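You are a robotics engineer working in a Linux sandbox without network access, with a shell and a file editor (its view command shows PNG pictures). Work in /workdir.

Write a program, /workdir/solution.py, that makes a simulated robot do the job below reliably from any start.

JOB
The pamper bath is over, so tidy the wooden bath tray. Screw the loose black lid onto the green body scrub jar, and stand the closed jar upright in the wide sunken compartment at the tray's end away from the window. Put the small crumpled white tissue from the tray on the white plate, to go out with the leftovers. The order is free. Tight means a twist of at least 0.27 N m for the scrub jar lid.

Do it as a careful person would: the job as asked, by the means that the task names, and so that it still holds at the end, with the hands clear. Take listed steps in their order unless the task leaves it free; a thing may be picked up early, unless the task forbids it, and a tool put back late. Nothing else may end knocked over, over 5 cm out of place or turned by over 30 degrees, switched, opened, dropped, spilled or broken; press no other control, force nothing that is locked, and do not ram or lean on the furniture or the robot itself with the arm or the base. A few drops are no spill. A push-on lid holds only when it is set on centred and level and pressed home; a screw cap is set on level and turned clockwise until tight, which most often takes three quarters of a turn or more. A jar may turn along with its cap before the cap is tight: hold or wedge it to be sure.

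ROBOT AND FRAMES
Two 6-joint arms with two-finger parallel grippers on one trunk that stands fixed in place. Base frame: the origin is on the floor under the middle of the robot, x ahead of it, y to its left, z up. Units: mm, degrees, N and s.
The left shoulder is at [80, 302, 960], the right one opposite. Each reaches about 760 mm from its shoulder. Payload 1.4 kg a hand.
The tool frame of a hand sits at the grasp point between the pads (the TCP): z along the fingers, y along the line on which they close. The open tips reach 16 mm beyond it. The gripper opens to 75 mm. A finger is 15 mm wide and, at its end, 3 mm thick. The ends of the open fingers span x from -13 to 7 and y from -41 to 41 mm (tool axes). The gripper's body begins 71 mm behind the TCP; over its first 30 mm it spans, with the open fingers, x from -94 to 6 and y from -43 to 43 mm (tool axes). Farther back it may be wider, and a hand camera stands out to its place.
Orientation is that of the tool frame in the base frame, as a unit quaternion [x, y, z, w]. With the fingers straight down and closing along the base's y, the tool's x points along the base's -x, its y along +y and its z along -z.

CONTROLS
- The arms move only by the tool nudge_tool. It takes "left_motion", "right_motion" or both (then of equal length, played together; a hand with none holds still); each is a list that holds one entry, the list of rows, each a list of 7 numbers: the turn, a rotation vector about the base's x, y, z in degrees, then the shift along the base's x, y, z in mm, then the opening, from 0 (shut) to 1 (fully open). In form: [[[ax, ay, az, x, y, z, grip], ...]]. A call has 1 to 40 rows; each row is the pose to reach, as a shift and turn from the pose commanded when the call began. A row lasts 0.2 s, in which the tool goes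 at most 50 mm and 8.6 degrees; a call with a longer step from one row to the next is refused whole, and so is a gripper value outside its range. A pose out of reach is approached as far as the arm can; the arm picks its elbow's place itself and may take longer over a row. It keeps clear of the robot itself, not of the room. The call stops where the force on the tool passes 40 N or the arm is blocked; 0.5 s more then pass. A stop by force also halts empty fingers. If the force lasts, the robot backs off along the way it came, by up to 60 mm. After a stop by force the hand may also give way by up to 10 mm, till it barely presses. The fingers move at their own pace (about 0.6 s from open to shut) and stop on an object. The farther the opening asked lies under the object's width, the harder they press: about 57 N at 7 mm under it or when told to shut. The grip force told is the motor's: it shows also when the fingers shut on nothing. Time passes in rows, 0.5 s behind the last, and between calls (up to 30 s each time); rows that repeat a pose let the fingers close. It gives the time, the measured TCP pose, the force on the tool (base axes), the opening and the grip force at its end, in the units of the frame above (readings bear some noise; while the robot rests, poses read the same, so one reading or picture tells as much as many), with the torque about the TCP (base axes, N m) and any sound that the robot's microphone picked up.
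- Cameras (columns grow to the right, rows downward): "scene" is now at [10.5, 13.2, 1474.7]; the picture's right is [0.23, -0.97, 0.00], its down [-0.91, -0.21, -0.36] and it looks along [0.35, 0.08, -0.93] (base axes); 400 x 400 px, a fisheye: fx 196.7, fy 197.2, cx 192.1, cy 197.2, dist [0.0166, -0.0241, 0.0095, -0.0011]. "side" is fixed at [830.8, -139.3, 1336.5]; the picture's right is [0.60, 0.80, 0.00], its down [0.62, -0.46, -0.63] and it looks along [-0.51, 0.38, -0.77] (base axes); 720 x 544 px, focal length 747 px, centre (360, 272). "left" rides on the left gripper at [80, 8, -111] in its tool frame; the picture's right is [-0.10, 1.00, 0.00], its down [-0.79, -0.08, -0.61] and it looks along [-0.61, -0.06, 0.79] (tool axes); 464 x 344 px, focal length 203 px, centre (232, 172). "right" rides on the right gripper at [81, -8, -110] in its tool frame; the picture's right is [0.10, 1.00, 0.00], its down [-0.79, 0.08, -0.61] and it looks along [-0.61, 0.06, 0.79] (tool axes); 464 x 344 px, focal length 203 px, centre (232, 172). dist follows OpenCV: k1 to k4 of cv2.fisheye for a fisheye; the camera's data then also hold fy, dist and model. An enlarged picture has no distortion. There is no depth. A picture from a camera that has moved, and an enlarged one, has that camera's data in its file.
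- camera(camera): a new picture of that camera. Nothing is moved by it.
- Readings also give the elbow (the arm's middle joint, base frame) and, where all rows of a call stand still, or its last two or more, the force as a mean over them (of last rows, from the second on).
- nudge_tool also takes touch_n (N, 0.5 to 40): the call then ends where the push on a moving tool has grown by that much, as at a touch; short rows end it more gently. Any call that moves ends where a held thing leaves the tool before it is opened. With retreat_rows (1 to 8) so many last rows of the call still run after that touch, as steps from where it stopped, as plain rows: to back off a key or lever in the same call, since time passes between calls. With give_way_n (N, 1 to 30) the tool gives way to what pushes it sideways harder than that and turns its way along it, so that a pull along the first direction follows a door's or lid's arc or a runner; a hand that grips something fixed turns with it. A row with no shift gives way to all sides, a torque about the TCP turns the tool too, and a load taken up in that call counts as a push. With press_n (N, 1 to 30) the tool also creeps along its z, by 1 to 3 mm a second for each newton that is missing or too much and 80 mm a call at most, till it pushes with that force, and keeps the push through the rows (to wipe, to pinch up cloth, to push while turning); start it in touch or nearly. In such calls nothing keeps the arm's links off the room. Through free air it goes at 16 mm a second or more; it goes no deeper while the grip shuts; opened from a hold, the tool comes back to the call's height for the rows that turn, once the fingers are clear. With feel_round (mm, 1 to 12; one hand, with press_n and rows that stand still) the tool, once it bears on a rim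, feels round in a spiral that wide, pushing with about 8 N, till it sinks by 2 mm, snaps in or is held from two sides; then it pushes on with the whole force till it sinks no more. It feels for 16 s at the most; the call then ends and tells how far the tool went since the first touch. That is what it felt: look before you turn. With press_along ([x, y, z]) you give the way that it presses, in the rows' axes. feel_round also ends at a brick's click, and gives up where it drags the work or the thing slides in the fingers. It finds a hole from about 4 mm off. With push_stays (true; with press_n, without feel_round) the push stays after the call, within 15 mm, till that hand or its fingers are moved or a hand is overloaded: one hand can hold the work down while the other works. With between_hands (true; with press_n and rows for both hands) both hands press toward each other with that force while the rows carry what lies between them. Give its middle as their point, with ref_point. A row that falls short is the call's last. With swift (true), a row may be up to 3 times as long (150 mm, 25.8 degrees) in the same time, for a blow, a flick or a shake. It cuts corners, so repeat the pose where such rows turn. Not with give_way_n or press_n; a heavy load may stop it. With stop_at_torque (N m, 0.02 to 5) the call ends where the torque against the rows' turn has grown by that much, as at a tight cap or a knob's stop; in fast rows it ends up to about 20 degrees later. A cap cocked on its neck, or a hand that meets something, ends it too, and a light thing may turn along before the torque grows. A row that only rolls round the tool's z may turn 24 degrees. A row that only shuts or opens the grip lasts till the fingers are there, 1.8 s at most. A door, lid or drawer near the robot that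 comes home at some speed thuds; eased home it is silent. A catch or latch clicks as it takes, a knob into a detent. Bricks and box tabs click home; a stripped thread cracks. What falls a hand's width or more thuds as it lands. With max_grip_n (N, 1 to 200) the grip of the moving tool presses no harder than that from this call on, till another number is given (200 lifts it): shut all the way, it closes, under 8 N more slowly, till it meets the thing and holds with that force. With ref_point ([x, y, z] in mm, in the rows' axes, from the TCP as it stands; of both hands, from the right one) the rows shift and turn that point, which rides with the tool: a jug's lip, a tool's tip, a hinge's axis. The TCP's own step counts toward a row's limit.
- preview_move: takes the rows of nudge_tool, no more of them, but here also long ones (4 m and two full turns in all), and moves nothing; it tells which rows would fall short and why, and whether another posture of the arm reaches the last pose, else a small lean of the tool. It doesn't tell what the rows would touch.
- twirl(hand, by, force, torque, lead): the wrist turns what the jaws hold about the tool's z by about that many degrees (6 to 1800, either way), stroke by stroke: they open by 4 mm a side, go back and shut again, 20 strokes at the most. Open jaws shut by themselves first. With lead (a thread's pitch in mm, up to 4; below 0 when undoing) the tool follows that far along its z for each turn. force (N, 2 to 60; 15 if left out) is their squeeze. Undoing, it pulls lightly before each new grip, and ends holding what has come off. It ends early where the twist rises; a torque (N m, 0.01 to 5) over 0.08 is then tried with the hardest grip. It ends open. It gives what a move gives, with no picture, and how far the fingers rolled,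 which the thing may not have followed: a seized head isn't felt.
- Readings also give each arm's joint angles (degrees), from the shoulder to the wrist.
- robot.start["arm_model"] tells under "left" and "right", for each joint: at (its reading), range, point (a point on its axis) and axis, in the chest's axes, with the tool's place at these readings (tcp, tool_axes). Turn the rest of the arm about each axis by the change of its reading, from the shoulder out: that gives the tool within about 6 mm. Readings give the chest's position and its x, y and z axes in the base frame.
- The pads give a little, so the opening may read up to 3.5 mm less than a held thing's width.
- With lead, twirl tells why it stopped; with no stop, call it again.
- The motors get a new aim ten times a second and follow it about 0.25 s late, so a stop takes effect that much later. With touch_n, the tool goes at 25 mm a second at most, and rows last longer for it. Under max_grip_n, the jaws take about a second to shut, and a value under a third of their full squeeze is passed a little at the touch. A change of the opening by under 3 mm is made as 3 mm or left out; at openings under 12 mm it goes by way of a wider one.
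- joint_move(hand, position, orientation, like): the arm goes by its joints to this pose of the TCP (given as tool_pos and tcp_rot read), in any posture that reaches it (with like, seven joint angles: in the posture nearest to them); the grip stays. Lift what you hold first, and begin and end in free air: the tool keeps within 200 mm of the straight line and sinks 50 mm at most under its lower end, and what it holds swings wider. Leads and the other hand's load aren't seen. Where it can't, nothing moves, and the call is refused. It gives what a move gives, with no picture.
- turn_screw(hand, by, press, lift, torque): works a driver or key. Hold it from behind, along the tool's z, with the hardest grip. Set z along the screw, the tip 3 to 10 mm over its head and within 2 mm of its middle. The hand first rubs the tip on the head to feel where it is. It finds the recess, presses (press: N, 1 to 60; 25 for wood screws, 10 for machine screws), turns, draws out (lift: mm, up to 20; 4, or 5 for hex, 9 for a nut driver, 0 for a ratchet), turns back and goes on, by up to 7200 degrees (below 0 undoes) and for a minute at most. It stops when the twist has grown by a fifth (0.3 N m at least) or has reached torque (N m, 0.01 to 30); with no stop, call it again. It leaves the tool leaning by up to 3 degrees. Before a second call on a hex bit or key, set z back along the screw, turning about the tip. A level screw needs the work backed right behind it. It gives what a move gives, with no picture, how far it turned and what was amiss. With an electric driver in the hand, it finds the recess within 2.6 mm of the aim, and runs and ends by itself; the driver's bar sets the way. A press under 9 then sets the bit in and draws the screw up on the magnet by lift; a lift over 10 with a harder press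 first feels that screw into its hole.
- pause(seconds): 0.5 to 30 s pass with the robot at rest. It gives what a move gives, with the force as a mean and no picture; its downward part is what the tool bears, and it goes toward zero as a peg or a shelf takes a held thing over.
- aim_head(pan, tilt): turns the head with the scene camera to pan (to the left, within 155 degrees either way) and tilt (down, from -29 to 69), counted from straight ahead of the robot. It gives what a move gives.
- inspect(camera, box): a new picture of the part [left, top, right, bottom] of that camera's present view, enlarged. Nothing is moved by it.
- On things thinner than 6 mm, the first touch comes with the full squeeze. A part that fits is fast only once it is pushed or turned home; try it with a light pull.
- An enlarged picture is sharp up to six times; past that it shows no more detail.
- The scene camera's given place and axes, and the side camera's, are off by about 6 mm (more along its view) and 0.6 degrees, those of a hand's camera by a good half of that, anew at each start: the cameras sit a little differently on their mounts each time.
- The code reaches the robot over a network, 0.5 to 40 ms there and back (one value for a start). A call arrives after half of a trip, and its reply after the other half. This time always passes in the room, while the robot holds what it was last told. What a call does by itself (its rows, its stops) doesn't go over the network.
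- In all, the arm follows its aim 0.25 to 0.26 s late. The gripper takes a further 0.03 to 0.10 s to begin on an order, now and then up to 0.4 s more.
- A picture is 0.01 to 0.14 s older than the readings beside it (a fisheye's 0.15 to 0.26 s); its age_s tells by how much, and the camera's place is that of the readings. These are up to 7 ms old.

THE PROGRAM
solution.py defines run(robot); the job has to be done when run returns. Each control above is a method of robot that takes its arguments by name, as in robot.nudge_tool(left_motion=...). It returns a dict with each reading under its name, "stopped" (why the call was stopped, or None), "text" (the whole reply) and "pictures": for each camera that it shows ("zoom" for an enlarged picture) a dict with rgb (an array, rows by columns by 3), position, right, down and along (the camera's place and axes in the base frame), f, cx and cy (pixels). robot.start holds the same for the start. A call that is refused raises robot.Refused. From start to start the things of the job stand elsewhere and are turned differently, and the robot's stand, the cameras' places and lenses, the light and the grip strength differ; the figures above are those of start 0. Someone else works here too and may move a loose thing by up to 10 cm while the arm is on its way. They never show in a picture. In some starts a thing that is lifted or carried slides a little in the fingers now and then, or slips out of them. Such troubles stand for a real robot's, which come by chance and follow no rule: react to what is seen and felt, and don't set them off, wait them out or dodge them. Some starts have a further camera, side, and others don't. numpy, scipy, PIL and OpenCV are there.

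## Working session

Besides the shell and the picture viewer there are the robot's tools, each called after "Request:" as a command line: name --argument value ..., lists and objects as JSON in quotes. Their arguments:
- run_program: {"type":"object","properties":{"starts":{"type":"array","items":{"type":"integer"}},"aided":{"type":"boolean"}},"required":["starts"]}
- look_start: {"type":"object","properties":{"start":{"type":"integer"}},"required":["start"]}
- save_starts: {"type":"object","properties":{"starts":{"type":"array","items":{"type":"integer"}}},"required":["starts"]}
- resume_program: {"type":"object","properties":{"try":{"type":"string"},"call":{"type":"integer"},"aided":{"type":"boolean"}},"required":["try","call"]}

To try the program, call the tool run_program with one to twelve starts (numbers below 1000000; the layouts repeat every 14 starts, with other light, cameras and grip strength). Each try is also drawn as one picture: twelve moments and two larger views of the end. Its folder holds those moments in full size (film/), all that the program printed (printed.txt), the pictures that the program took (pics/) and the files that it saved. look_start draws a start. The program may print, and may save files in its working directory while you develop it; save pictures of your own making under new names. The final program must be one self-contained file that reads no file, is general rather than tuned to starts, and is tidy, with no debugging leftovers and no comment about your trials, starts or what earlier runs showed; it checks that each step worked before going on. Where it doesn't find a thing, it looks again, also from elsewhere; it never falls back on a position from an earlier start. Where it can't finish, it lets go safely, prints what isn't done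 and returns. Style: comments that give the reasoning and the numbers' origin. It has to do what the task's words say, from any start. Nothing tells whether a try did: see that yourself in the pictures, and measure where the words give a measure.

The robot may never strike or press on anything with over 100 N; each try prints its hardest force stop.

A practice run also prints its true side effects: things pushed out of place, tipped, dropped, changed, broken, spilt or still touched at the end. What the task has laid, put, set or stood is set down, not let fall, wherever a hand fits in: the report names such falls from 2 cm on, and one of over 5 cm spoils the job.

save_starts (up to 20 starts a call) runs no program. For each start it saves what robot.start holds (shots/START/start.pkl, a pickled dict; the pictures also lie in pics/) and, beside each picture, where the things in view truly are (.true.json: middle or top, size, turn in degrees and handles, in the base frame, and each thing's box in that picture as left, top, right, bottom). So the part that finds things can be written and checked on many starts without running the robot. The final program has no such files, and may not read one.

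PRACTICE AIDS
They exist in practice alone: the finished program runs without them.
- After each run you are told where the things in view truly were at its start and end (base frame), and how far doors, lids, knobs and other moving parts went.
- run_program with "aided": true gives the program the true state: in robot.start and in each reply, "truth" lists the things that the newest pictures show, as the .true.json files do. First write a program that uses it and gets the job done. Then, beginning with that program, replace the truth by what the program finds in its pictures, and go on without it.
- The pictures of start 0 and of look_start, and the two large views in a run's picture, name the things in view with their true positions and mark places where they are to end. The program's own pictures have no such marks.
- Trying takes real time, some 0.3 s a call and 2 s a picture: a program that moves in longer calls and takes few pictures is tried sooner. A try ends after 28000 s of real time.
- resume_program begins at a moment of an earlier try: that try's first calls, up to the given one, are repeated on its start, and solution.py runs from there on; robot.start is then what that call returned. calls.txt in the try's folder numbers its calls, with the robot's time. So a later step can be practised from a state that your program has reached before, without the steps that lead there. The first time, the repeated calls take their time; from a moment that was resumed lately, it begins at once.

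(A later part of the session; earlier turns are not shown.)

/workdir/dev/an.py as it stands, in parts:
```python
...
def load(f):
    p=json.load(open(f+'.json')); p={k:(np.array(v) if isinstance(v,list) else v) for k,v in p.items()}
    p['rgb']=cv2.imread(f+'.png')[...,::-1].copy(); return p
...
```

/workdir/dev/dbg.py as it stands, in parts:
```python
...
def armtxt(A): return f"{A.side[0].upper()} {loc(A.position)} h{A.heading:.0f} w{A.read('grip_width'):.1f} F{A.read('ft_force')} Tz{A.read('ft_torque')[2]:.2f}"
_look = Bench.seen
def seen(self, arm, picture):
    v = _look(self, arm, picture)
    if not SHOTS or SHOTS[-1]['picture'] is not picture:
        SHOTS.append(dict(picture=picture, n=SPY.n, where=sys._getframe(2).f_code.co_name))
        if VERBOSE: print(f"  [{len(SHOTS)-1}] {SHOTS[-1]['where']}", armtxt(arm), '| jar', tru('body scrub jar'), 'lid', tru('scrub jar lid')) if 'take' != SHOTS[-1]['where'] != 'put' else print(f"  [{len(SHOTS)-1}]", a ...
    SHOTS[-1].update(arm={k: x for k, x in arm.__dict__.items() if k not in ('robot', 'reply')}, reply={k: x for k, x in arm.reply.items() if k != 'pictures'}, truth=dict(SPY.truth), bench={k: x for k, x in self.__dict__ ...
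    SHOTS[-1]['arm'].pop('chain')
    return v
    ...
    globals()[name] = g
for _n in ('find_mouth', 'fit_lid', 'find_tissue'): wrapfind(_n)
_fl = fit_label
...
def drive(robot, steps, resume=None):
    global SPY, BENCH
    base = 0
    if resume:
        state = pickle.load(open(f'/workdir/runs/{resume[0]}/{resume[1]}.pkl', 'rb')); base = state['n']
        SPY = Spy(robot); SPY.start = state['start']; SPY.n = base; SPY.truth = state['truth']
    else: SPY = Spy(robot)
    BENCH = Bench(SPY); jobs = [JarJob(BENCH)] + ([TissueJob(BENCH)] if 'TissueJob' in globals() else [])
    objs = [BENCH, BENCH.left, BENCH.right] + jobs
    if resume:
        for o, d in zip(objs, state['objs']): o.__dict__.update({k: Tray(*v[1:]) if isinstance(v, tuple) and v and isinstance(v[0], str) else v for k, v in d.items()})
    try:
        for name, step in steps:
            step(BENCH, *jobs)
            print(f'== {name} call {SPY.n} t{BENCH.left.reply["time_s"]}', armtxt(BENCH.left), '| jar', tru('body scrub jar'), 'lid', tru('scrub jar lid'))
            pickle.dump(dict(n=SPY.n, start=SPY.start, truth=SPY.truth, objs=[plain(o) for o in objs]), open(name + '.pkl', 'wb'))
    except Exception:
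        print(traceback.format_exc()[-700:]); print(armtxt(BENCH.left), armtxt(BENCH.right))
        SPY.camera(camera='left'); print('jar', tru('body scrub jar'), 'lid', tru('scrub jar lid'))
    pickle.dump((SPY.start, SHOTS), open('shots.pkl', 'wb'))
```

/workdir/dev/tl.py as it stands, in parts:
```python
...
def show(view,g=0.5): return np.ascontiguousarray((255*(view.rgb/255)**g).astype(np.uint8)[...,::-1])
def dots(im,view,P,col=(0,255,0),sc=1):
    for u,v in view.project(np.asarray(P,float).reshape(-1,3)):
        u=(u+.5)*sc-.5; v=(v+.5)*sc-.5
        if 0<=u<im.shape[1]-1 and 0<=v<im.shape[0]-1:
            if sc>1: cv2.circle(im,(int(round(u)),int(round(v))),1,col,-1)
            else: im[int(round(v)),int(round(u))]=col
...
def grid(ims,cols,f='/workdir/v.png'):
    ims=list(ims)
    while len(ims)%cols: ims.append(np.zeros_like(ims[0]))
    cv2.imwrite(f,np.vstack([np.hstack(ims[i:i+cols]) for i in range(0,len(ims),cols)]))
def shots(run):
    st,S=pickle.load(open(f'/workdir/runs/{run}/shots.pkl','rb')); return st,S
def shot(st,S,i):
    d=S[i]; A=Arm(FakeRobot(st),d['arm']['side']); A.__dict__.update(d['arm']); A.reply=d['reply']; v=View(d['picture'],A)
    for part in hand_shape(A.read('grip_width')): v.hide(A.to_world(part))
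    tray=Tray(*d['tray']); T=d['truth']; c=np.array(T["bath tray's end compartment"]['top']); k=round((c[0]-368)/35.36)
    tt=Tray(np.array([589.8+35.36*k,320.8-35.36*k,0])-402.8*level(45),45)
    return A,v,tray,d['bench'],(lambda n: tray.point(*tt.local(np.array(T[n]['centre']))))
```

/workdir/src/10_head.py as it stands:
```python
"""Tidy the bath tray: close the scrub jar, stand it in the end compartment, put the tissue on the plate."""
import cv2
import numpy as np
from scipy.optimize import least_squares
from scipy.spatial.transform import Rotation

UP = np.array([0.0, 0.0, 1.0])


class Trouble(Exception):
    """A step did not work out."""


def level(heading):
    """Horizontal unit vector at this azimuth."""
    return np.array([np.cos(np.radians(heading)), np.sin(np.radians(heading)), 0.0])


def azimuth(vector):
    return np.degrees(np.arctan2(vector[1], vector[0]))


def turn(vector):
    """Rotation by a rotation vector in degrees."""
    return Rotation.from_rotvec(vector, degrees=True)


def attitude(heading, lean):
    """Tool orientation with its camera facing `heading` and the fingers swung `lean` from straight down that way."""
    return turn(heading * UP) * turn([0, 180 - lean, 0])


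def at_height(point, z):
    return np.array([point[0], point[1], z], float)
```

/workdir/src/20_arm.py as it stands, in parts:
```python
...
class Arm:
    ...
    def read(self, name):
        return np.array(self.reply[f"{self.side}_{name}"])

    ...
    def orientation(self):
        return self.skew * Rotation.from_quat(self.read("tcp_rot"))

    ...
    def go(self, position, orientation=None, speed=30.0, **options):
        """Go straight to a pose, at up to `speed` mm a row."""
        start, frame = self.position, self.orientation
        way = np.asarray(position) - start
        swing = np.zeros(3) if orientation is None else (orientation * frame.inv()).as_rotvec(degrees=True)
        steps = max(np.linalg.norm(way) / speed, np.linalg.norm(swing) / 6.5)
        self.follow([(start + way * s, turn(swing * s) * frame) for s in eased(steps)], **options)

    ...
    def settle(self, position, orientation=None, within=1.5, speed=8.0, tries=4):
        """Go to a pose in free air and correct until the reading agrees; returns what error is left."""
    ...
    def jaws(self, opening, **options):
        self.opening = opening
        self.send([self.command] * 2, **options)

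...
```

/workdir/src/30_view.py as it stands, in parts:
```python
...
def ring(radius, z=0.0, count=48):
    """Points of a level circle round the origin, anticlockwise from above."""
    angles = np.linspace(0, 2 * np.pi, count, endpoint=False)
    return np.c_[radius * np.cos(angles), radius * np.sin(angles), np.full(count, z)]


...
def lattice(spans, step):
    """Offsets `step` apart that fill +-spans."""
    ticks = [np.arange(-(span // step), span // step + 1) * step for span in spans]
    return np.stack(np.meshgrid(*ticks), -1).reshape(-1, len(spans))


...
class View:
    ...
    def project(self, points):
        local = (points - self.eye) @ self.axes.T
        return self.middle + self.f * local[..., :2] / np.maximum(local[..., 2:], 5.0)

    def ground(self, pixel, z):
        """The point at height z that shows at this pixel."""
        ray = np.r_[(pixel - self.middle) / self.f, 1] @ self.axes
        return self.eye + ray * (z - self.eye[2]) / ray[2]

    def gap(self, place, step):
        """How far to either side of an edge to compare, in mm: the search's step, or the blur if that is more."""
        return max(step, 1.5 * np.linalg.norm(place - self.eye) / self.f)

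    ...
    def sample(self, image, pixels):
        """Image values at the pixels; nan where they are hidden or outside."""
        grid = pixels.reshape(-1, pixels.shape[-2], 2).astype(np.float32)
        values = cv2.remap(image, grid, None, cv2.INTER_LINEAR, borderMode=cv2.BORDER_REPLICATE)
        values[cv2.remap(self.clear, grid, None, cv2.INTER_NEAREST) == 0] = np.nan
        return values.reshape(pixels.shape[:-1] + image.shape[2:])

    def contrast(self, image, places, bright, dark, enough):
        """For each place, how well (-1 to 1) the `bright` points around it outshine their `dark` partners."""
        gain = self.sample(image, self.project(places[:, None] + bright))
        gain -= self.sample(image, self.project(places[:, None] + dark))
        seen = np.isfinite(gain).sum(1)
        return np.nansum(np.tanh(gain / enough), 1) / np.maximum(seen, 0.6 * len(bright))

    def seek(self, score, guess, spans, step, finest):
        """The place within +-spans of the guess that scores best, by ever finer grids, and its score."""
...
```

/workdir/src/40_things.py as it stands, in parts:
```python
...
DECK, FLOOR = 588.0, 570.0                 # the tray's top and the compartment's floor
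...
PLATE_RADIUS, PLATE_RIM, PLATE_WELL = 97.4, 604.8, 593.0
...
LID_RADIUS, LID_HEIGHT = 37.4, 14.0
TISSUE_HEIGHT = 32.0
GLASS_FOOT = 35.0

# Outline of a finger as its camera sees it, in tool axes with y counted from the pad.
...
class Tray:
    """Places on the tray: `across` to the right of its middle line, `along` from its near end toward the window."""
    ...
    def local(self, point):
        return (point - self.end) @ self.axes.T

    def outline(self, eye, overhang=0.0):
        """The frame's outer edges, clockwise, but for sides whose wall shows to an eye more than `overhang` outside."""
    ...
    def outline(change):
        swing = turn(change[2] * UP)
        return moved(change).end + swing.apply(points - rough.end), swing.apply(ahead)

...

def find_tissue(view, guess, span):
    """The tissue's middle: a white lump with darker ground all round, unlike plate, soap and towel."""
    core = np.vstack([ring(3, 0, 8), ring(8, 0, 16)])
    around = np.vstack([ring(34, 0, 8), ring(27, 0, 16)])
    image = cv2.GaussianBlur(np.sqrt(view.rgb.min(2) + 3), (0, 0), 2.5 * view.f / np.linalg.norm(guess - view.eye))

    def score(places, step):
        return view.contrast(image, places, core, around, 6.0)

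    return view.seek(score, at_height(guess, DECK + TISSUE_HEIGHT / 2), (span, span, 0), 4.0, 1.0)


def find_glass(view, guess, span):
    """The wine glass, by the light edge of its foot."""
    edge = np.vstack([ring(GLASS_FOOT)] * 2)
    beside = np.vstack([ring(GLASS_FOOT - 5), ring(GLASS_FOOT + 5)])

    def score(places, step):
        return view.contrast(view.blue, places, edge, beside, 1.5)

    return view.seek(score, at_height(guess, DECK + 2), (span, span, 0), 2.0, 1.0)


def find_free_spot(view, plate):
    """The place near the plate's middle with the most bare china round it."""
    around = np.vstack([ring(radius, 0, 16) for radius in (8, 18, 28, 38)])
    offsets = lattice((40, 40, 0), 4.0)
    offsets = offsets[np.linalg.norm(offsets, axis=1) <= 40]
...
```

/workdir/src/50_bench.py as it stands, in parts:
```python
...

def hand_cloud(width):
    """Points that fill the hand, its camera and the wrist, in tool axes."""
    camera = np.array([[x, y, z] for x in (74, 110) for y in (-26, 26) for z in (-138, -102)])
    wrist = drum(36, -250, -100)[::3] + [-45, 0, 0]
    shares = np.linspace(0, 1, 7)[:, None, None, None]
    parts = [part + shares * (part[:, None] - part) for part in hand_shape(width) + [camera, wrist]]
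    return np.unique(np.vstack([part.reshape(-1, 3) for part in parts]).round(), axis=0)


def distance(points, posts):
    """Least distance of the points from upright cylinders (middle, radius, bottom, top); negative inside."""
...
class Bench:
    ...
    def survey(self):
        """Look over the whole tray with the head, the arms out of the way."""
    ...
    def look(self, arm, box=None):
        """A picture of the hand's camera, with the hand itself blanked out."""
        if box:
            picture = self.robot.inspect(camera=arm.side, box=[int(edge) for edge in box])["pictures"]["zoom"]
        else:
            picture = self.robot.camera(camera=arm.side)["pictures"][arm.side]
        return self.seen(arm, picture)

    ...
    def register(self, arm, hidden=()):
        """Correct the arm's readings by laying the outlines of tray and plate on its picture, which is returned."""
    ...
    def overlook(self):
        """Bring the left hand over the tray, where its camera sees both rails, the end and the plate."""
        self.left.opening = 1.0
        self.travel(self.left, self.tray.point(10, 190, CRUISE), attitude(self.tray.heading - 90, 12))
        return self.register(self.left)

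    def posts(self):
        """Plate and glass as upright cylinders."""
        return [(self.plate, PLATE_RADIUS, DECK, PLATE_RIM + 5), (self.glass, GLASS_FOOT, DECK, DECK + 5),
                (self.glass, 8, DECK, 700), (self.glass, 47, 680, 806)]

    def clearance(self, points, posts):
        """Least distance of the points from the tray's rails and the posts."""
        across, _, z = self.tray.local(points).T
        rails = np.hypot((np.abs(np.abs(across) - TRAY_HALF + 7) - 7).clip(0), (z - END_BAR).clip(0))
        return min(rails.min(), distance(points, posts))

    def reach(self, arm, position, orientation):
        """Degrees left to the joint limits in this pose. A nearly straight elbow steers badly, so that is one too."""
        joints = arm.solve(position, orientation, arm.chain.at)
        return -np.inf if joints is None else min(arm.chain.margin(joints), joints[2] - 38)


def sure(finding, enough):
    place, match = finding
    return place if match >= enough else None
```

View /workdir/v.png

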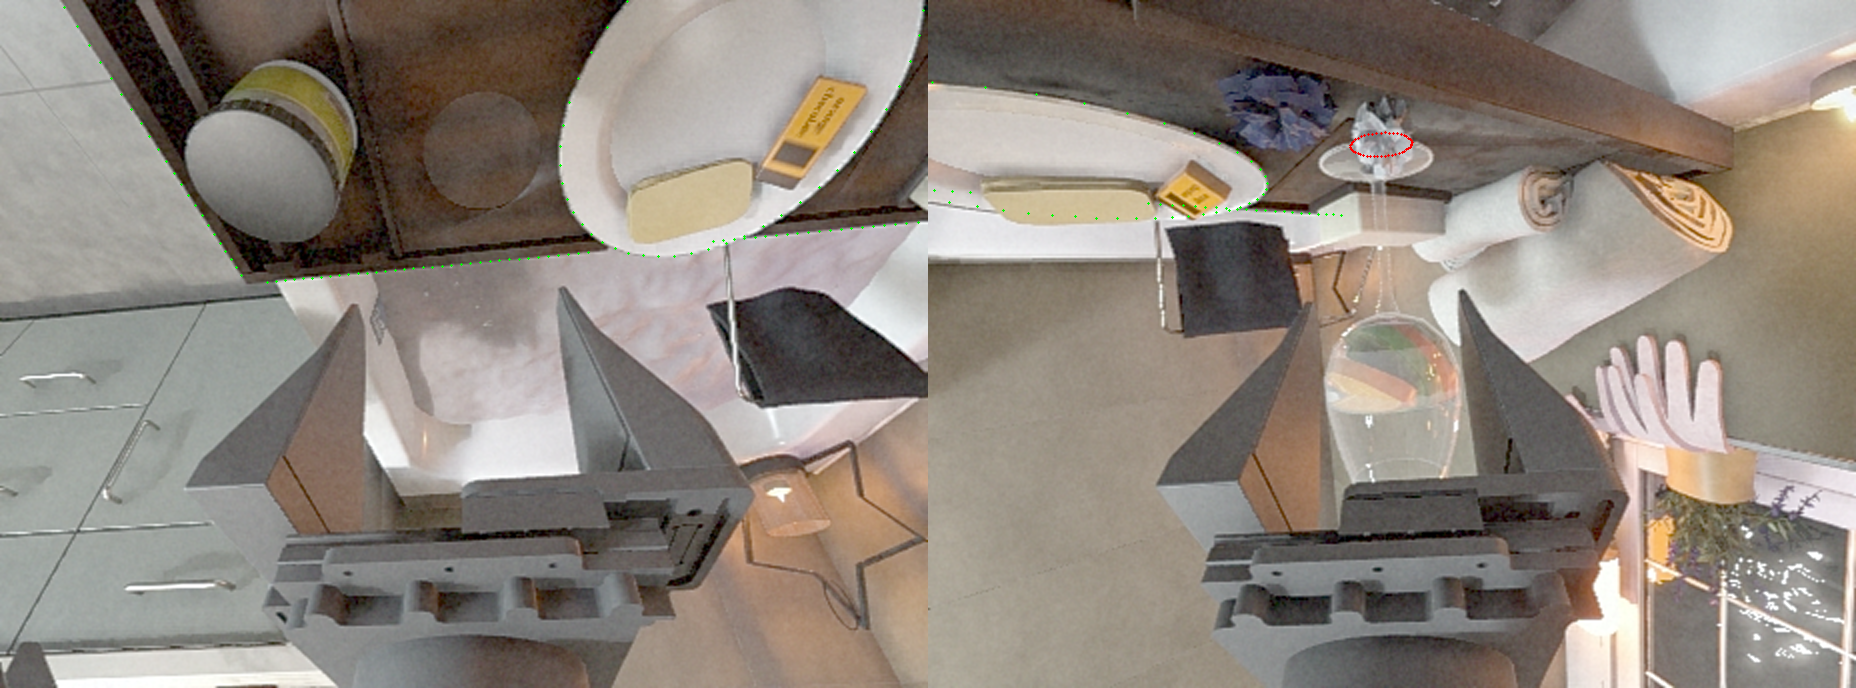

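```bash
cd /workdir/dev; python3 - <<'E'
from tl import *
import json,glob
st,S=shots('036_start0')
T=S[11]['truth']
for n in T: print(n,{k:v for k,v in T[n].items() if k not in('name','box')})
seen=set()
for f in sorted(glob.glob('/workdir/shots/*/pics/*scene.true.json')):
    J=json.load(open(f)); J=J if isinstance(J,list) else J.get('things',J)
    T={t['name']:t for t in J}
    try:
        c=np.array(T["bath tray's end compartment"]['top']); k=round((c[0]-368)/35.36); tt=Tray(np.array([589.8+35.36*k,320.8-35.36*k,0])-402.8*level(45),45)
        print(f.split('/')[3],k,[(tt.local(np.array(T[n]['centre']))[:2].round().tolist(),T[n]['yaw']) for n in('crumpled tissue','crumpled wrapper','wine glass','scrub jar lid','snack plate') if n in T])
    except Exception as e: print(f,e)
E
```

```text
body scrub jar {'centre': [371.0, 98.0, 611.0], 'size': [74.0, 72.0, 82.0], 'yaw': 119.0, 'tilt': 0, 'foot_top_z': [570.0, 652.0]}
bath tray's end compartment {'top': [368.0, 99.0, 570.0], 'size': [170.0, 72.0], 'yaw': -45.0}
crumpled tissue {'centre': [594.0, 436.0, 604.0], 'size': [42.0, 30.0, 32.0], 'yaw': -15.0, 'tilt': 0, 'foot_top_z': [588.0, 620.0]}
snack plate {'centre': [573.0, 273.0, 598.0], 'size': [194.0, 194.0, 21.0], 'yaw': -45.0, 'tilt': 0, 'foot_top_z': [588.0, 609.0]}
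scrub jar lid {'centre': [371.0, 98.0, 647.0], 'size': [75.0, 75.0, 14.0], 'yaw': -44.0, 'tilt': 0, 'foot_top_z': [640.0, 654.0]}
crumpled wrapper {'centre': [560.0, 399.0, 599.0], 'size': [58.0, 50.0, 22.0], 'yaw': -35.0, 'tilt': 0, 'foot_top_z': [588.0, 610.0]}
orange slice {'centre': [672.0, 426.0, 722.0], 'size': [58.0, 58.0, 10.0], 'yaw': -44.0, 'tilt': 55, 'foot_top_z': [695.0, 749.0]}
wine glass {'centre': [662.0, 416.0, 697.0], 'size': [94.0, 92.0, 218.0], 'yaw': -45.0, 'tilt': 0, 'foot_top_z': [588.0, 806.0]}
lime slice {'centre': [662.0, 416.0, 721.0], 'size': [64.0, 64.0, 10.0], 'yaw': -50.0, 'tilt': 55, 'foot_top_z': [688.0, 755.0]}
cheese slice {'centre': [605.0, 236.0, 602.0], 'size': [45.0, 84.0, 4.0], 'yaw': -38.0, 'tilt': 14, 'foot_top_z': [593.0, 610.0]}
chocolate bar {'centre': [621.0, 306.0, 604.0], 'size': [62.0, 26.0, 11.0], 'yaw': -56.0, 'tilt': 31, 'foot_top_z': [593.0, 616.0]}
bath tray {'centre': [590.0, 321.0, 580.0], 'size': [234.0, 804.0, 40.0], 'yaw': -45.0, 'tilt': 0, 'foot_top_z': [560.0, 600.0]}
make-up cloth {'centre': [779.0, 233.0, 647.0], 'corners': [[817.0, 282.0, 682.0], [727.0, 193.0, 597.0], [741.0, 185.0, 686.0], [829.0, 267.0, 673.0]], 'top_z': 701.0, 'own_corners': [[742.0, 191.0, 594.0], [825.0, 272.0, 603.0], [813.0, 270.0, 591.0], [727.0, 193.0, 597.0]], 'lies_open': 0.12}
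wire book rest {'centre': [781.0, 269.0, 667.0], 'handles': [[798.0, 252.0, 696.0]], 'moves': 'turns', 'axis': [-0.71, -0.71, 0.0], 'pivot': [812.0, 383.0, 597.0], 'now': -0.0, 'shut_open': [0.0, 35.0]}
soap bar {'centre': [752.0, 397.0, 610.0], 'size': [68.0, 93.0, 34.0], 'yaw': -48.0, 'tilt': 0, 'foot_top_z': [593.0, 627.0]}
soap dish {'centre': [752.0, 397.0, 593.0], 'size': [80.0, 105.0, 10.0], 'yaw': -48.0, 'tilt': 0, 'foot_top_z': [588.0, 598.0]}
rolled flannel {'centre': [774.0, 482.0, 612.0], 'corners': [[846.0, 451.0, 608.0], [740.0, 552.0, 594.0], [703.0, 510.0, 620.0], [815.0, 413.0, 609.0]], 'top_z': 643.0, 'own_corners': [[710.0, 524.0, 623.0], [727.0, 534.0, 617.0], [748.0, 551.0, 590.0], [735.0, 543.0, 590.0]], 'lies_open': 0.15}
0 0 [([-78.0, 487.0], -15.0), ([-76.0, 437.0], -35.0), ([-16.0, 521.0], -45.0), ([50.0, 199.0], -45.0), ([22.0, 357.0], -45.0)]
1 0 [([-78.0, 487.0], -15.0), ([-76.0, 437.0], -35.0), ([-16.0, 521.0], -45.0), ([50.0, 199.0], -45.0), ([22.0, 357.0], -45.0)]
10 2 [([-78.0, 487.0], -15.0), ([-76.0, 437.0], -35.0), ([-16.0, 521.0], -45.0), ([50.0, 199.0], -45.0), ([22.0, 356.0], -45.0)]
11 1 [([-78.0, 487.0], -15.0), ([-76.0, 436.0], -35.0), ([-16.0, 520.0], -45.0), ([50.0, 199.0], -45.0), ([21.0, 357.0], -45.0)]
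12 1 [([-78.0, 487.0], -15.0), ([-76.0, 436.0], -35.0), ([-16.0, 520.0], -45.0), ([50.0, 199.0], -45.0), ([21.0, 357.0], -45.0)]
13 0 [([-78.0, 487.0], -15.0), ([-76.0, 437.0], -35.0), ([-16.0, 521.0], -45.0), ([50.0, 199.0], -45.0), ([22.0, 357.0], -45.0)]
14 0 [([-78.0, 487.0], -15.0), ([-76.0, 437.0], -35.0), ([50.0, 199.0], -45.0), ([22.0, 357.0], -45.0)]
15 0 [([-78.0, 487.0], -15.0), ([-76.0, 437.0], -35.0), ([-16.0, 521.0], -45.0), ([50.0, 199.0], -45.0), ([22.0, 357.0], -45.0)]
16 0 [([-78.0, 487.0], -15.0), ([-76.0, 437.0], -35.0), ([-16.0, 521.0], -45.0), ([49.0, 199.0], -45.0), ([22.0, 357.0], -45.0)]
17 1 [([-78.0, 487.0], -15.0), ([-76.0, 436.0], -35.0), ([-16.0, 520.0], -45.0), ([50.0, 199.0], -45.0), ([21.0, 357.0], -45.0)]
18 1 [([-78.0, 487.0], -15.0), ([-76.0, 436.0], -35.0), ([-16.0, 520.0], -45.0), ([50.0, 199.0], -45.0), ([21.0, 357.0], -45.0)]
19 2 [([-78.0, 487.0], -15.0), ([-76.0, 437.0], -35.0), ([-16.0, 521.0], -45.0), ([50.0, 199.0], -45.0), ([22.0, 356.0], -45.0)]
2 0 [([-78.0, 487.0], -15.0), ([-76.0, 437.0], -35.0), ([-16.0, 521.0], -45.0), ([49.0, 199.0], -45.0), ([22.0, 357.0], -45.0)]
3 1 [([-78.0, 487.0], -15.0), ([-76.0, 436.0], -35.0), ([-16.0, 520.0], -45.0), ([50.0, 199.0], -45.0), ([21.0, 357.0], -45.0)]
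4 1 [([-78.0, 487.0], -15.0), ([-76.0, 436.0], -35.0), ([-16.0, 520.0], -45.0), ([50.0, 199.0], -45.0), ([21.0, 357.0], -45.0)]
5 2 [([-78.0, 487.0], -15.0), ([-76.0, 437.0], -35.0), ([-16.0, 521.0], -45.0), ([50.0, 199.0], -45.0), ([22.0, 356.0], -45.0)]
6 2 [([-78.0, 487.0], -15.0), ([-76.0, 437.0], -35.0), ([-16.0, 521.0], -45.0), ([50.0, 199.0], -45.0), ([22.0, 356.0], -45.0)]
7 0 [([-78.0, 487.0], -15.0), ([-76.0, 437.0], -35.0), ([-16.0, 521.0], -45.0), ([50.0, 199.0], -45.0), ([22.0, 357.0], -45.0)]
8 1 [([-78.0, 487.0], -15.0), ([-76.0, 436.0], -35.0), ([-16.0, 520.0], -45.0), ([50.0, 199.0], -45.0), ([21.0, 357.0], -45.0)]
9 0 [([-78.0, 487.0], -15.0), ([-76.0, 437.0], -35.0), ([-16.0, 521.0], -45.0), ([50.0, 199.0], -45.0), ([22.0, 357.0], -45.0)]
```

```bash
cd /workdir; cat > dev/r5.py <<'E'
VERBOSE = True
def box_round(view, p, half):
    u, v = view.project(p)
    u, v = np.clip(u, half, 464 - half), np.clip(v, .75 * half, 344 - .75 * half)
    return (u - half, v - .75 * half, u + half, v + .75 * half)
def ex(b, j, t):
    L = b.left; b.overlook()
    for heading, lean, back, rise in ((-20, 12, 0, 230), (-20, 20, 45, 160), (-20, 36, 60, 110), (-20, 56, 60, 110), (-20, 56, 45, 45)):
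        fr = attitude(heading, lean); p = b.tissue - back * level(heading) + rise * UP
        print('pose', heading, lean, back, rise, 'reach', b.reach(L, p, fr), 'glass', distance(p + fr.apply(hand_cloud(75)), b.posts()))
        if b.reach(L, p, fr) < 3 or distance(p + fr.apply(hand_cloud(75)), b.posts()) < 14: continue
        if rise == 230: L.go(at_height(L.position, 840))
        L.settle(p, fr, within=3, speed=15, tries=2)
        try: v = b.register(L)
        except Trouble as e: print(e); v = b.look(L)
        v = b.look(L, box_round(v, b.tissue, 70)); find_tissue(v, b.tissue, 30)
def run(robot):
    drive(robot, [('ex', ex)], resume=('036_start0','survey2'))
    print(' ' * 2500)
E
./build r5
```

```text
1236 solution.py
```

Request:
resume_program --try "036_start0" --call 102 --aided true

```text
start 0: the program ran to its end; ended at 208 s after 14 calls; force stops 0; side effects: none; picture: runs/037_start0/film.png
truly, at the start (base frame, mm): body scrub jar middle [399.0, 214.0, 629.0], turned -152.0 degrees; bath tray's end compartment top [368.0, 99.0, 570.0], turned -45.0 degrees; crumpled tissue middle [594.0, 436.0, 604.0], turned -15.0 degrees; snack plate middle [573.0, 273.0, 598.0], turned -45.0 degrees; scrub jar lid middle [481.0, 141.0, 595.0], turned -45.0 degrees; crumpled wrapper middle [560.0, 399.0, 599.0], turned -35.0 degrees; orange slice middle [651.0, 404.0, 733.0], turned -52.0 degrees; wine glass middle [662.0, 416.0, 697.0], turned -45.0 degrees; lime slice middle [662.0, 416.0, 721.0], turned -50.0 degrees; cheese slice middle [606.0, 235.0, 606.0], turned -33.0 degrees; chocolate bar middle [621.0, 306.0, 604.0], turned -56.0 degrees; cheese slice middle [605.0, 236.0, 602.0], turned -38.0 degrees; bath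 tray middle [590.0, 321.0, 580.0], turned -45.0 degrees
truly, at the end (base frame, mm): body scrub jar middle [371.0, 98.0, 611.0], turned 119.0 degrees; bath tray's end compartment top [368.0, 99.0, 570.0], turned -45.0 degrees; crumpled tissue middle [594.0, 436.0, 604.0], turned -15.0 degrees; snack plate middle [573.0, 273.0, 598.0], turned -45.0 degrees; crumpled wrapper middle [560.0, 399.0, 599.0], turned -35.0 degrees; bath tray middle [590.0, 321.0, 580.0], turned -45.0 degrees; lime slice middle [662.0, 416.0, 721.0], turned -50.0 degrees; orange slice middle [651.0, 404.0, 733.0], turned -52.0 degrees; wine glass middle [662.0, 416.0, 697.0], turned -45.0 degrees; chocolate bar middle [621.0, 306.0, 604.0], turned -56.0 degrees; soap bar middle [752.0, 397.0, 610.0], turned -48.0 degrees; cheese slice middle [605.0, 236.0, 602.0], turned -38.0 degrees; cheese slice middle [606.0, 235.0, 606.0], turned -33.0 degrees; soap dish middle [752.0, 397.0, 593.0], turned -48.0 degrees; rolled flannel middle [774.0, 482.0, 612.0], its own corners [[710.0, 524.0, 623.0], [727.0, 534.0, 617.0], [748.0, 551.0, 590.0], [735.0, 543.0, 590.0]], 15% lying open; wire book rest middle [781.0, 269.0, 667.0], turned to -0.0 degrees (shut 0.0, open 35.0)
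truly, parts that move: wire book rest turns from 0 (shut) to 35 (open) degrees: -0 at the start, -0 to -0 on the way, -0 at the end
```

```bash
cd /workdir; grep -v '^ *$' runs/037_start0/printed.txt | cut -c1-130; cd dev; python3 - <<'E'
from tl import *
st,S=shots('037_start0')
ims=[]
for i in range(1,len(S)):
    A,v,tray,b,tru=shot(st,S,i); im=show(v); dots(im,v,tray.outline(v.eye)[0]); dots(im,v,b['plate']+ring(PLATE_RADIUS)); dots(im,v,tru('crumpled tissue')+ring(15),(0,0,255)); ims.append(cv2.resize(im,(464,344)))
grid(ims,4)
E
```

```text
  [0] overlook L [  9.4 190.3 770.7] h-45 w75.0 F[-1.9  1.6  2.2] Tz0.01 | jar [  2.8  90.5 611. ] t0 y119 lid [  2.8  90.5 647. ]
     corr [ 0.3  0.3 -0.4] [3.4 0.7 0.2] skew [ 0.5 -3.2  1.4] m0.94
pose -20 12 0 230 reach -inf glass 29.38747063276898
pose -20 20 45 160 reach 23.21940083147424 glass 38.86653437172132
  [1] ex L [-121.6  463.1  764.9] h-21 w75.0 F[-6.3 -2.2 -0.2] Tz0.10 | jar [  2.8  90.5 611. ] t0 y119 lid [  2.8  90.5 647. ] t0
     corr [ 1.3  1.3 -0.3] [ 0.5  2.1 -2.3] skew [ 1.9 -1.9  1. ] m0.92
  [2] ex L [-122.7  464.9  762.6] h-21 w75.0 F[-6.3 -2.2 -0.2] Tz0.10 | jar [  2.8  90.5 611. ] t0 y119 lid [  2.8  90.5 647. ] t0
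     find_tissue [-77.2 484.3 604. ] 0.72
pose -20 36 60 110 reach 52.190498796752436 glass 49.417200181006336
  [3] ex L [-135.6  456.8  716.6] h-20 w75.0 F[ 3.6  1.6 -1.5] Tz0.03 | jar [  2.8  90.5 611. ] t0 y119 lid [  2.8  90.5 647. ] t0
     corr [-0.6  0.6 -0.2] [ 1.4  0.1 -0.6] skew [ 1.3 -1.3  0.9] m0.82
  [4] ex L [-134.7  457.8  716. ] h-20 w75.0 F[ 3.6  1.6 -1.5] Tz0.03 | jar [  2.8  90.5 611. ] t0 y119 lid [  2.8  90.5 647. ] t0
     find_tissue [-74.4 487.2 604. ] 0.64
pose -20 56 60 110 reach 49.026991008387334 glass 75.44539601315208
  [5] ex L [-135.4  456.8  714.3] h-20 w75.0 F[0.5 0.3 1.8] Tz0.03 | jar [  2.8  90.5 611. ] t0 y119 lid [  2.8  90.5 647. ] t0 y-
     corr [-0.7  0.4 -1.5] [5.1 1.1 2. ] skew [ 0.5 -0.9 -0.6] m0.67
  [6] ex L [-132.5  461.2  716.3] h-21 w75.0 F[0.5 0.3 1.8] Tz0.03 | jar [  2.8  90.5 611. ] t0 y119 lid [  2.8  90.5 647. ] t0 y-
     find_tissue [-60.3 492.9 604. ] 0.53
pose -20 56 45 45 reach 49.540275102696 glass 48.294345972295304
  [7] ex L [-123.3  461.3  648.2] h-20 w75.0 F[-1.9 -1.4  2.3] Tz-0.02 | jar [  2.8  90.5 611. ] t0 y119 lid [  2.8  90.5 647. ] t
     corr [ 2.5 -0.9 -0.7] [14.  -9.2  2.5] skew [ 3.  -1.8 -1.4] m0.67
  [8] ex L [-106.9  464.7  650.8] h-21 w75.0 F[-1.9 -1.4  2.3] Tz-0.02 | jar [  2.8  90.5 611. ] t0 y119 lid [  2.8  90.5 647. ] t
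     find_tissue [-57.4 478.8 604. ] 0.45
== ex call 116 t207.5 L [-106.9  464.7  650.8] h-21 w75.0 F[-1.9 -1.4  2.3] Tz-0.02 | jar [  2.8  90.5 611. ] t0 y119 lid [  2.8  
```

View /workdir/v.png

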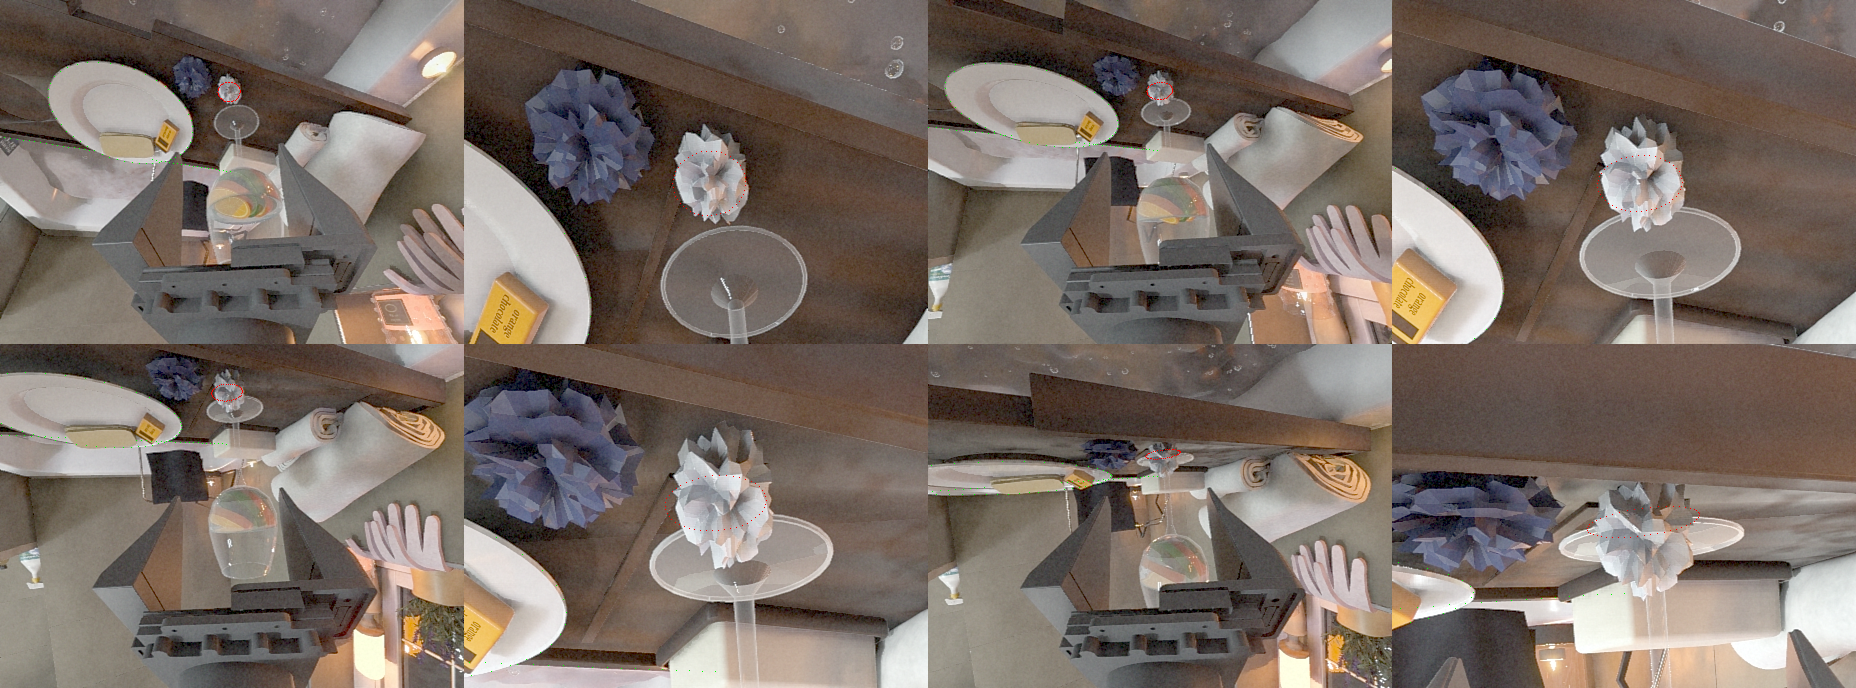

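```bash
cd /workdir; python3 - <<'E'
p='src/30_view.py'; s=open(p).read()
s=s.replace('''    def gap(self, place, step):''','''    def facing(self, place):
        """Axes of the plane through the place that lies square to the line of sight; a ball looks round in it."""
        sight = (place - self.eye) / np.linalg.norm(place - self.eye)
        aside = np.cross(sight, self.axes[1])
        aside /= np.linalg.norm(aside)
        return np.array([aside, np.cross(sight, aside), sight])

    def gap(self, place, step):''')
open(p,'w').write(s)
p='src/40_things.py'; s=open(p).read()
a=s.index('def find_tissue'); b=s.index('def find_glass')
s=s[:a]+'''def find_tissue(view, guess, span):
    """The tissue's middle: a white lump with darker ground all round, unlike plate, soap and towel."""
    guess = at_height(guess, DECK + TISSUE_HEIGHT / 2)
    plane = view.facing(guess)
    core, around = (np.vstack([ring(a, 0, 8), ring(b, 0, 16)]) @ plane for a, b in ((3, 8), (34, 27)))
    white = cv2.GaussianBlur(np.sqrt(view.rgb.min(2) + 3), (0, 0), 1.5 * view.f / np.linalg.norm(guess - view.eye))
    place, match = view.seek(lambda places, _: view.contrast(white, places, core, around, 6.0),
                             guess, (span, span, 0), 4.0, 2.0)
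    # The lump is ragged, so the centroid of its light part tells its middle better than its outline does.
    patch = lattice((26, 26, 0), 2.0)
    patch = place + patch[np.linalg.norm(patch, axis=1) <= 26] @ plane
    shades = np.nan_to_num(view.sample(white, view.project(patch)))
    dark, light = np.percentile(shades, (20, 95))
    weights = np.clip(5 * (shades - dark) / (light - dark + 1e-6) - 1.5, 1e-6, 1)
    return view.ground(view.project(weights @ patch / weights.sum()), guess[2]), match


def find_wrapper(view, guess, span):
    """The crumpled wrapper, which is the only blue thing on the tray."""
    blueness = np.clip(np.log((view.smooth[..., 2] + 6) / (view.smooth[..., 1] + 6)), 0, 0.4)
    inner = np.vstack([ring(WRAPPER_RADIUS - 7, 0, 24), ring(10, 0, 24)])
    outer = np.vstack([ring(WRAPPER_RADIUS + 7, 0, 24)] * 2)
    return view.seek(lambda places, _: view.contrast(blueness, places, inner, outer, 0.3),
                     at_height(guess, DECK + WRAPPER_HEIGHT / 2), (span, span, 0), 4.0, 1.0)


'''+s[b:]
s=s.replace("TISSUE_HEIGHT = 32.0\n","TISSUE_HEIGHT = 32.0\nWRAPPER_RADIUS, WRAPPER_HEIGHT = 27.0, 22.0\n")
open(p,'w').write(s)
E
cd dev; cat t9.py | head -30; cat > w2.py <<'E'
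from tl import *
for run,idx in (('037_start0',range(1,9)),('036_start0',(11,))):
  st,S=shots(run)
  for i in idx:
    A,v,tray,b,tru=shot(st,S,i); t=tru('crumpled tissue')
    p,m=find_tissue(v,b['tissue'],30); q,m2=find_wrapper(v,b['tissue'],80); h=A.heading
    print(i,(p-t)@np.array([level(h),level(h+90)]).T,round(m,2),'wr',tray.local(q)-tray.local(tru('crumpled wrapper')),round(m2,2))
E
python3 w2.py
```

```text
from tl import *
from scipy.sparse import lil_matrix
BA={(s,t):x for s,t,x,J in pickle.load(open('ba.pkl','rb'))}
REG=pickle.load(open('reg.pkl','rb')); LG={s:loadlog(s) for s in STARTS}
names='ul1 zl1 ur1 zr1 ul2 zl2 ur2 zr2 ve ze pr pz px py bias lr lz lx ly jr jz jx jy'.split()
g0=np.array([-117,595.5,117,595.5,-117,595.5,117,595.5,0,600.5,97,608,0,0,.5,38,602,0,0,36,589,0,0])
def model(g,tray,plate,eye,lid,jar,tag):
    a,l,_=tray.local(eye); L=[]
    if l>5: L.append(((109,g[8],g[9]),(-109,g[8],g[9]),27))
    for (f,e),i in(((6,296),0),((388,560),4)):
        if a>-110: L.append(((g[i],f,g[i+1]),(g[i],e,g[i+1]),30))
        if a<110: L.append(((g[i+2],e,g[i+3]),(g[i+2],f,g[i+3]),30))
    out=[]
    for p,q,n in L:
        p,q=tray.point(*p),tray.point(*q); out.append((p+np.outer(np.arange(n)+.5,q-p)/n,np.tile((q-p)/np.linalg.norm(q-p),(n,1))))
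    r=circle(g[10],0,64); out.append((r[0]+at_height(plate,g[11])+[g[12],g[13],0],r[1]))
    if tag in('over','comp','comp2','lid','touch'):
        r=circle(g[15],0,48); out.append((r[0]+at_height(lid,g[16])+[g[17],g[18],0],r[1]))
    if tag in('over','jar','comp2','tip','tissue0'):
        r=circle(g[19],0,96); k=r[0]@level(azimuth(eye-jar))/np.linalg.norm(r[0][0])>.5; out.append((r[0][k]+at_height(jar,g[20])+[g[21],g[22],0],r[1][k]))
    return joined(out)
V=[]
for s,tag,x,m,lens in REG:
    st,log,T,c=LG[s]; A=Arm(FakeRobot(st),'left'); A.lens=lens; A.reply=log[tag][0]
    x=BA[s,tag]
    if tag=='touch': x=[r[2] for r in REG if r[0]==s and r[1]=='comp'][0]
    vs=[View(p,A) for p in log[tag][1]]
    for v in vs:
        for part in hand_shape(A.read('grip_width')): v.hide(A.to_world(part))
    J=A.chain.forward(A.joints())[2]
1 [1.9 0.6] 0.74 wr [-4.2 -1.5  0. ] 0.83
2 [1.6 1.1] 0.73 wr [-2.1  0.6  0. ] 0.82
3 [ 9.7 -1.1] 0.62 wr [-2.8 -0.1  0. ] 0.83
4 [10.2 -0.9] 0.68 wr [-4.2 -5.7  0. ] 0.82
5 [21.9  2.7] 0.6 wr [0.  2.8 0. ] 0.76
6 [22.1  2.3] 0.66 wr [0.8 0.7 0. ] 0.78
7 [ 82.7 -14.9] 0.35 wr [36.8 11.4  0. ] 0.61
8 [ 84.7 -13.1] 0.39 wr [38.2 11.4  0. ] 0.57
11 [11.2 -5.2] 0.59 wr [-9.1 -0.8  0. ] 0.62
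```

```bash
cd /workdir; cat > src/70_tissue.py <<'E'


# ---------------------------------------------------------------- the tissue

TISSUE_OPENING = 54.0    # a little more than its longest side, and still slim enough for the things beside it
TISSUE_GRIP = 10.0
TISSUE_LIFT = 40.0       # clears wrapper, rails and the plate's rim, yet a slip would be no real fall


class TissueJob:
    """The tissue lies beside the wine glass, so the hand comes in flat from the side, under the bowl."""

    name = "putting the tissue on the plate"

    def __init__(self, bench):
        self.bench, self.left = bench, bench.left
        self.wrapper = None

    def work(self):
        spot = find_free_spot(self.bench.overlook(), self.bench.plate)
        self.take()
        self.put(spot)

    def room(self, position, frame):
        """How much the hand in this pose has to spare, each thing counted by what a touch would do to it."""
        bench = self.bench
        if bench.reach(self.left, position, frame) < 6:
            return -np.inf
        cloud = hand_cloud(TISSUE_OPENING)
        points = position + frame.apply(cloud)
        plate, *glass = bench.posts()
        room = min(distance(points, glass), bench.clearance(points[cloud[:, 2] < -15], [plate]) + 10)
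        if self.wrapper is not None:
            dome = [(self.wrapper, WRAPPER_RADIUS, DECK, self.wrapper[2] + 4),
                    (self.wrapper, 0.65 * WRAPPER_RADIUS, DECK, DECK + WRAPPER_HEIGHT)]
            room = min(room, 20 + distance(points, dome))
        return room

    def approach(self, place, leans, enough):
        """Heading and lean with the most room at this place; of equal ones, that straight from the shoulder."""
        natural = azimuth(place - self.left.chain.points[0])
        room, heading, lean = max((min(self.room(place, attitude(natural + swing, lean)), enough) - 0.01 * abs(swing)
                                   - 0.01 * lean, natural + swing, lean) for swing in range(-72, 73, 8) for lean in leans)
        if room < 8:
            raise Trouble("the hand has no room there")
        return heading, lean

    def hover(self, heading, rise, leans):
        """Go to a pose behind and above the tissue, as upright as the glass and the arm's reach allow, and look."""
        bench, left = self.bench, self.left
        for back in (50, 75, 100):
            for lean in leans:
                position, frame = bench.tissue - back * level(heading) + rise * UP, attitude(heading, lean)
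                if self.room(position, frame) > 25:
                    left.settle(position, frame, within=4, speed=18, tries=2)
                    return bench.close_up(left, bench.register(left), bench.tissue)
        raise Trouble("the hand has no room above the tissue")

    def take(self):
        bench, left = self.bench, self.left
        left.opening = TISSUE_OPENING / 75
        view = self.hover(azimuth(bench.tissue - left.chain.points[0]) - 20, 160, (20, 26, 32))
        bench.tissue = sure(find_tissue(view, bench.tissue, 30), 0.5)
        if bench.tissue is None:
            raise Trouble("the tissue is not where it was")
        self.wrapper = sure(find_wrapper(view, bench.tissue, 70), 0.5)
        heading, lean = self.approach(bench.tissue + 3 * UP, range(24, 61, 4), 26)
        frame, ahead, aside = attitude(heading, lean), level(heading), level(heading + 90)
        # From this low the picture tells the tissue's bearing well, but not its distance.
        seen = sure(find_tissue(self.hover(heading, 105, (min(lean, 38), lean)), bench.tissue, 20), 0.4)
        if seen is None:
            raise Trouble("the tissue is not where it was")
        grip = bench.tissue + aside * ((seen - bench.tissue) @ aside) + 3 * UP - 3 * ahead
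        left.settle(grip - 28 * ahead + 32 * UP, frame, within=2, speed=12, tries=3)
        left.go(grip, frame, speed=5, touching=True)
        left.jaws(0.0, max_grip_n=TISSUE_GRIP)
        bench.look(left)
        if left.read("grip_width") < 8:
            raise Trouble("the fingers missed the tissue")
        left.go(left.position - 6 * ahead + TISSUE_LIFT * UP, frame, speed=6)

    def put(self, spot):
        bench, left = self.bench, self.left
        down = at_height(spot, PLATE_WELL + TISSUE_HEIGHT / 2 + 3)
        frame = attitude(*self.approach(down, (32, 36, 40), 20))
        above = at_height(down, left.position[2])
        left.go((left.position + above) / 2, speed=12)   # out from under the glass before the hand rights itself
        left.go(above, frame, speed=12)
        bench.look(left)
        if left.read("grip_width") < 8:
            raise Trouble("the tissue has slipped out")
        left.settle(down + 12 * UP, frame, within=3, tries=2)
        left.go(down, frame, speed=3, push=1.0)
        bench.look(left)
        left.jaws(min(left.read("grip_width") + 16, 75) / 75, max_grip_n=200)
        left.go(left.position + 45 * UP - 20 * level(left.heading), speed=6)
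        bench.look(left)
E
python3 - <<'E'
p='/workdir/src/50_bench.py'; s=open(p).read()
s=s.replace('''    def seen(self, arm, picture):''','''    def close_up(self, arm, view, place):
        """An enlarged picture of what lies round this place in the hand's view."""
        half = np.array([76, 57])
        middle = np.clip(view.project(place), half, view.blue.shape[::-1] - half)
        return self.look(arm, (*(middle - half), *(middle + half)))

    def seen(self, arm, picture):''')
s=s.replace("def hand_cloud(width):","@functools.cache\ndef hand_cloud(width):")
open(p,'w').write(s)
p='/workdir/src/10_head.py'; s=open(p).read()
s=s.replace("import cv2\n","import functools\n\nimport cv2\n")
open(p,'w').write(s)
p='/workdir/dev/dbg.py'; s=open(p).read()
s=s.replace("('find_mouth', 'fit_lid', 'find_tissue')","('find_mouth', 'fit_lid', 'find_tissue', 'find_wrapper')")
s=s.replace("if 'take' != SHOTS[-1]['where'] != 'put' else","if SHOTS[-1]['where'] not in ('take', 'put', 'hover', 'close_up') else").replace("""print(f"  [{len(SHOTS)-1}]", armtxt(arm), '| tis'""","""print(f"  [{len(SHOTS)-1}]", armtxt(arm), f"lean {np.degrees(np.arccos(-arm.orientation.apply(UP)[2])):.0f}", '| tis'""")
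s=s.replace("print(traceback.format_exc()[-700:])","print(traceback.format_exc()[-330:])")
open(p,'w').write(s)
E
cat > dev/r5.py <<'E'
VERBOSE = True
def fin(b, j, t):
    b.close_up(b.left, b.overlook(), b.plate); b.survey()
def run(robot):
    drive(robot, [('tissue', lambda b, j, t: t.work()), ('fin', fin)], resume=('036_start0','survey2'))
    print(' ' * 2500)
E
./build r5
```

```text
1279 solution.py
```

Request:
resume_program --try "036_start0" --call 102 --aided true

```text
start 0: the program ran to its end; ended at 242 s after 31 calls; force stops 0; side effects: none; picture: runs/038_start0/film.png
truly, at the start (base frame, mm): body scrub jar middle [399.0, 214.0, 629.0], turned -152.0 degrees; bath tray's end compartment top [368.0, 99.0, 570.0], turned -45.0 degrees; crumpled tissue middle [594.0, 436.0, 604.0], turned -15.0 degrees; snack plate middle [573.0, 273.0, 598.0], turned -45.0 degrees; scrub jar lid middle [481.0, 141.0, 595.0], turned -45.0 degrees; crumpled wrapper middle [560.0, 399.0, 599.0], turned -35.0 degrees; orange slice middle [651.0, 404.0, 733.0], turned -52.0 degrees; wine glass middle [662.0, 416.0, 697.0], turned -45.0 degrees; lime slice middle [662.0, 416.0, 721.0], turned -50.0 degrees; cheese slice middle [606.0, 235.0, 606.0], turned -33.0 degrees; chocolate bar middle [621.0, 306.0, 604.0], turned -56.0 degrees; cheese slice middle [605.0, 236.0, 602.0], turned -38.0 degrees; bath tray middle [590.0, 321.0, 580.0], turned -45.0 degrees
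truly, at the end (base frame, mm): body scrub jar middle [371.0, 98.0, 611.0], turned 119.0 degrees; bath tray's end compartment top [368.0, 99.0, 570.0], turned -45.0 degrees; crumpled tissue middle [553.0, 275.0, 609.0], turned 4.0 degrees; snack plate middle [573.0, 273.0, 598.0], turned -45.0 degrees; crumpled wrapper middle [560.0, 399.0, 599.0], turned -35.0 degrees; orange slice middle [651.0, 404.0, 733.0], turned -52.0 degrees; scrub jar lid middle [371.0, 98.0, 647.0], turned -44.0 degrees; wine glass middle [662.0, 416.0, 697.0], turned -45.0 degrees; lime slice middle [662.0, 416.0, 721.0], turned -50.0 degrees; orange slice middle [672.0, 426.0, 722.0], turned -44.0 degrees
truly, parts that move: wire book rest turns from 0 (shut) to 35 (open) degrees: -0 at the start, -0 to -0 on the way, -0 at the end
```

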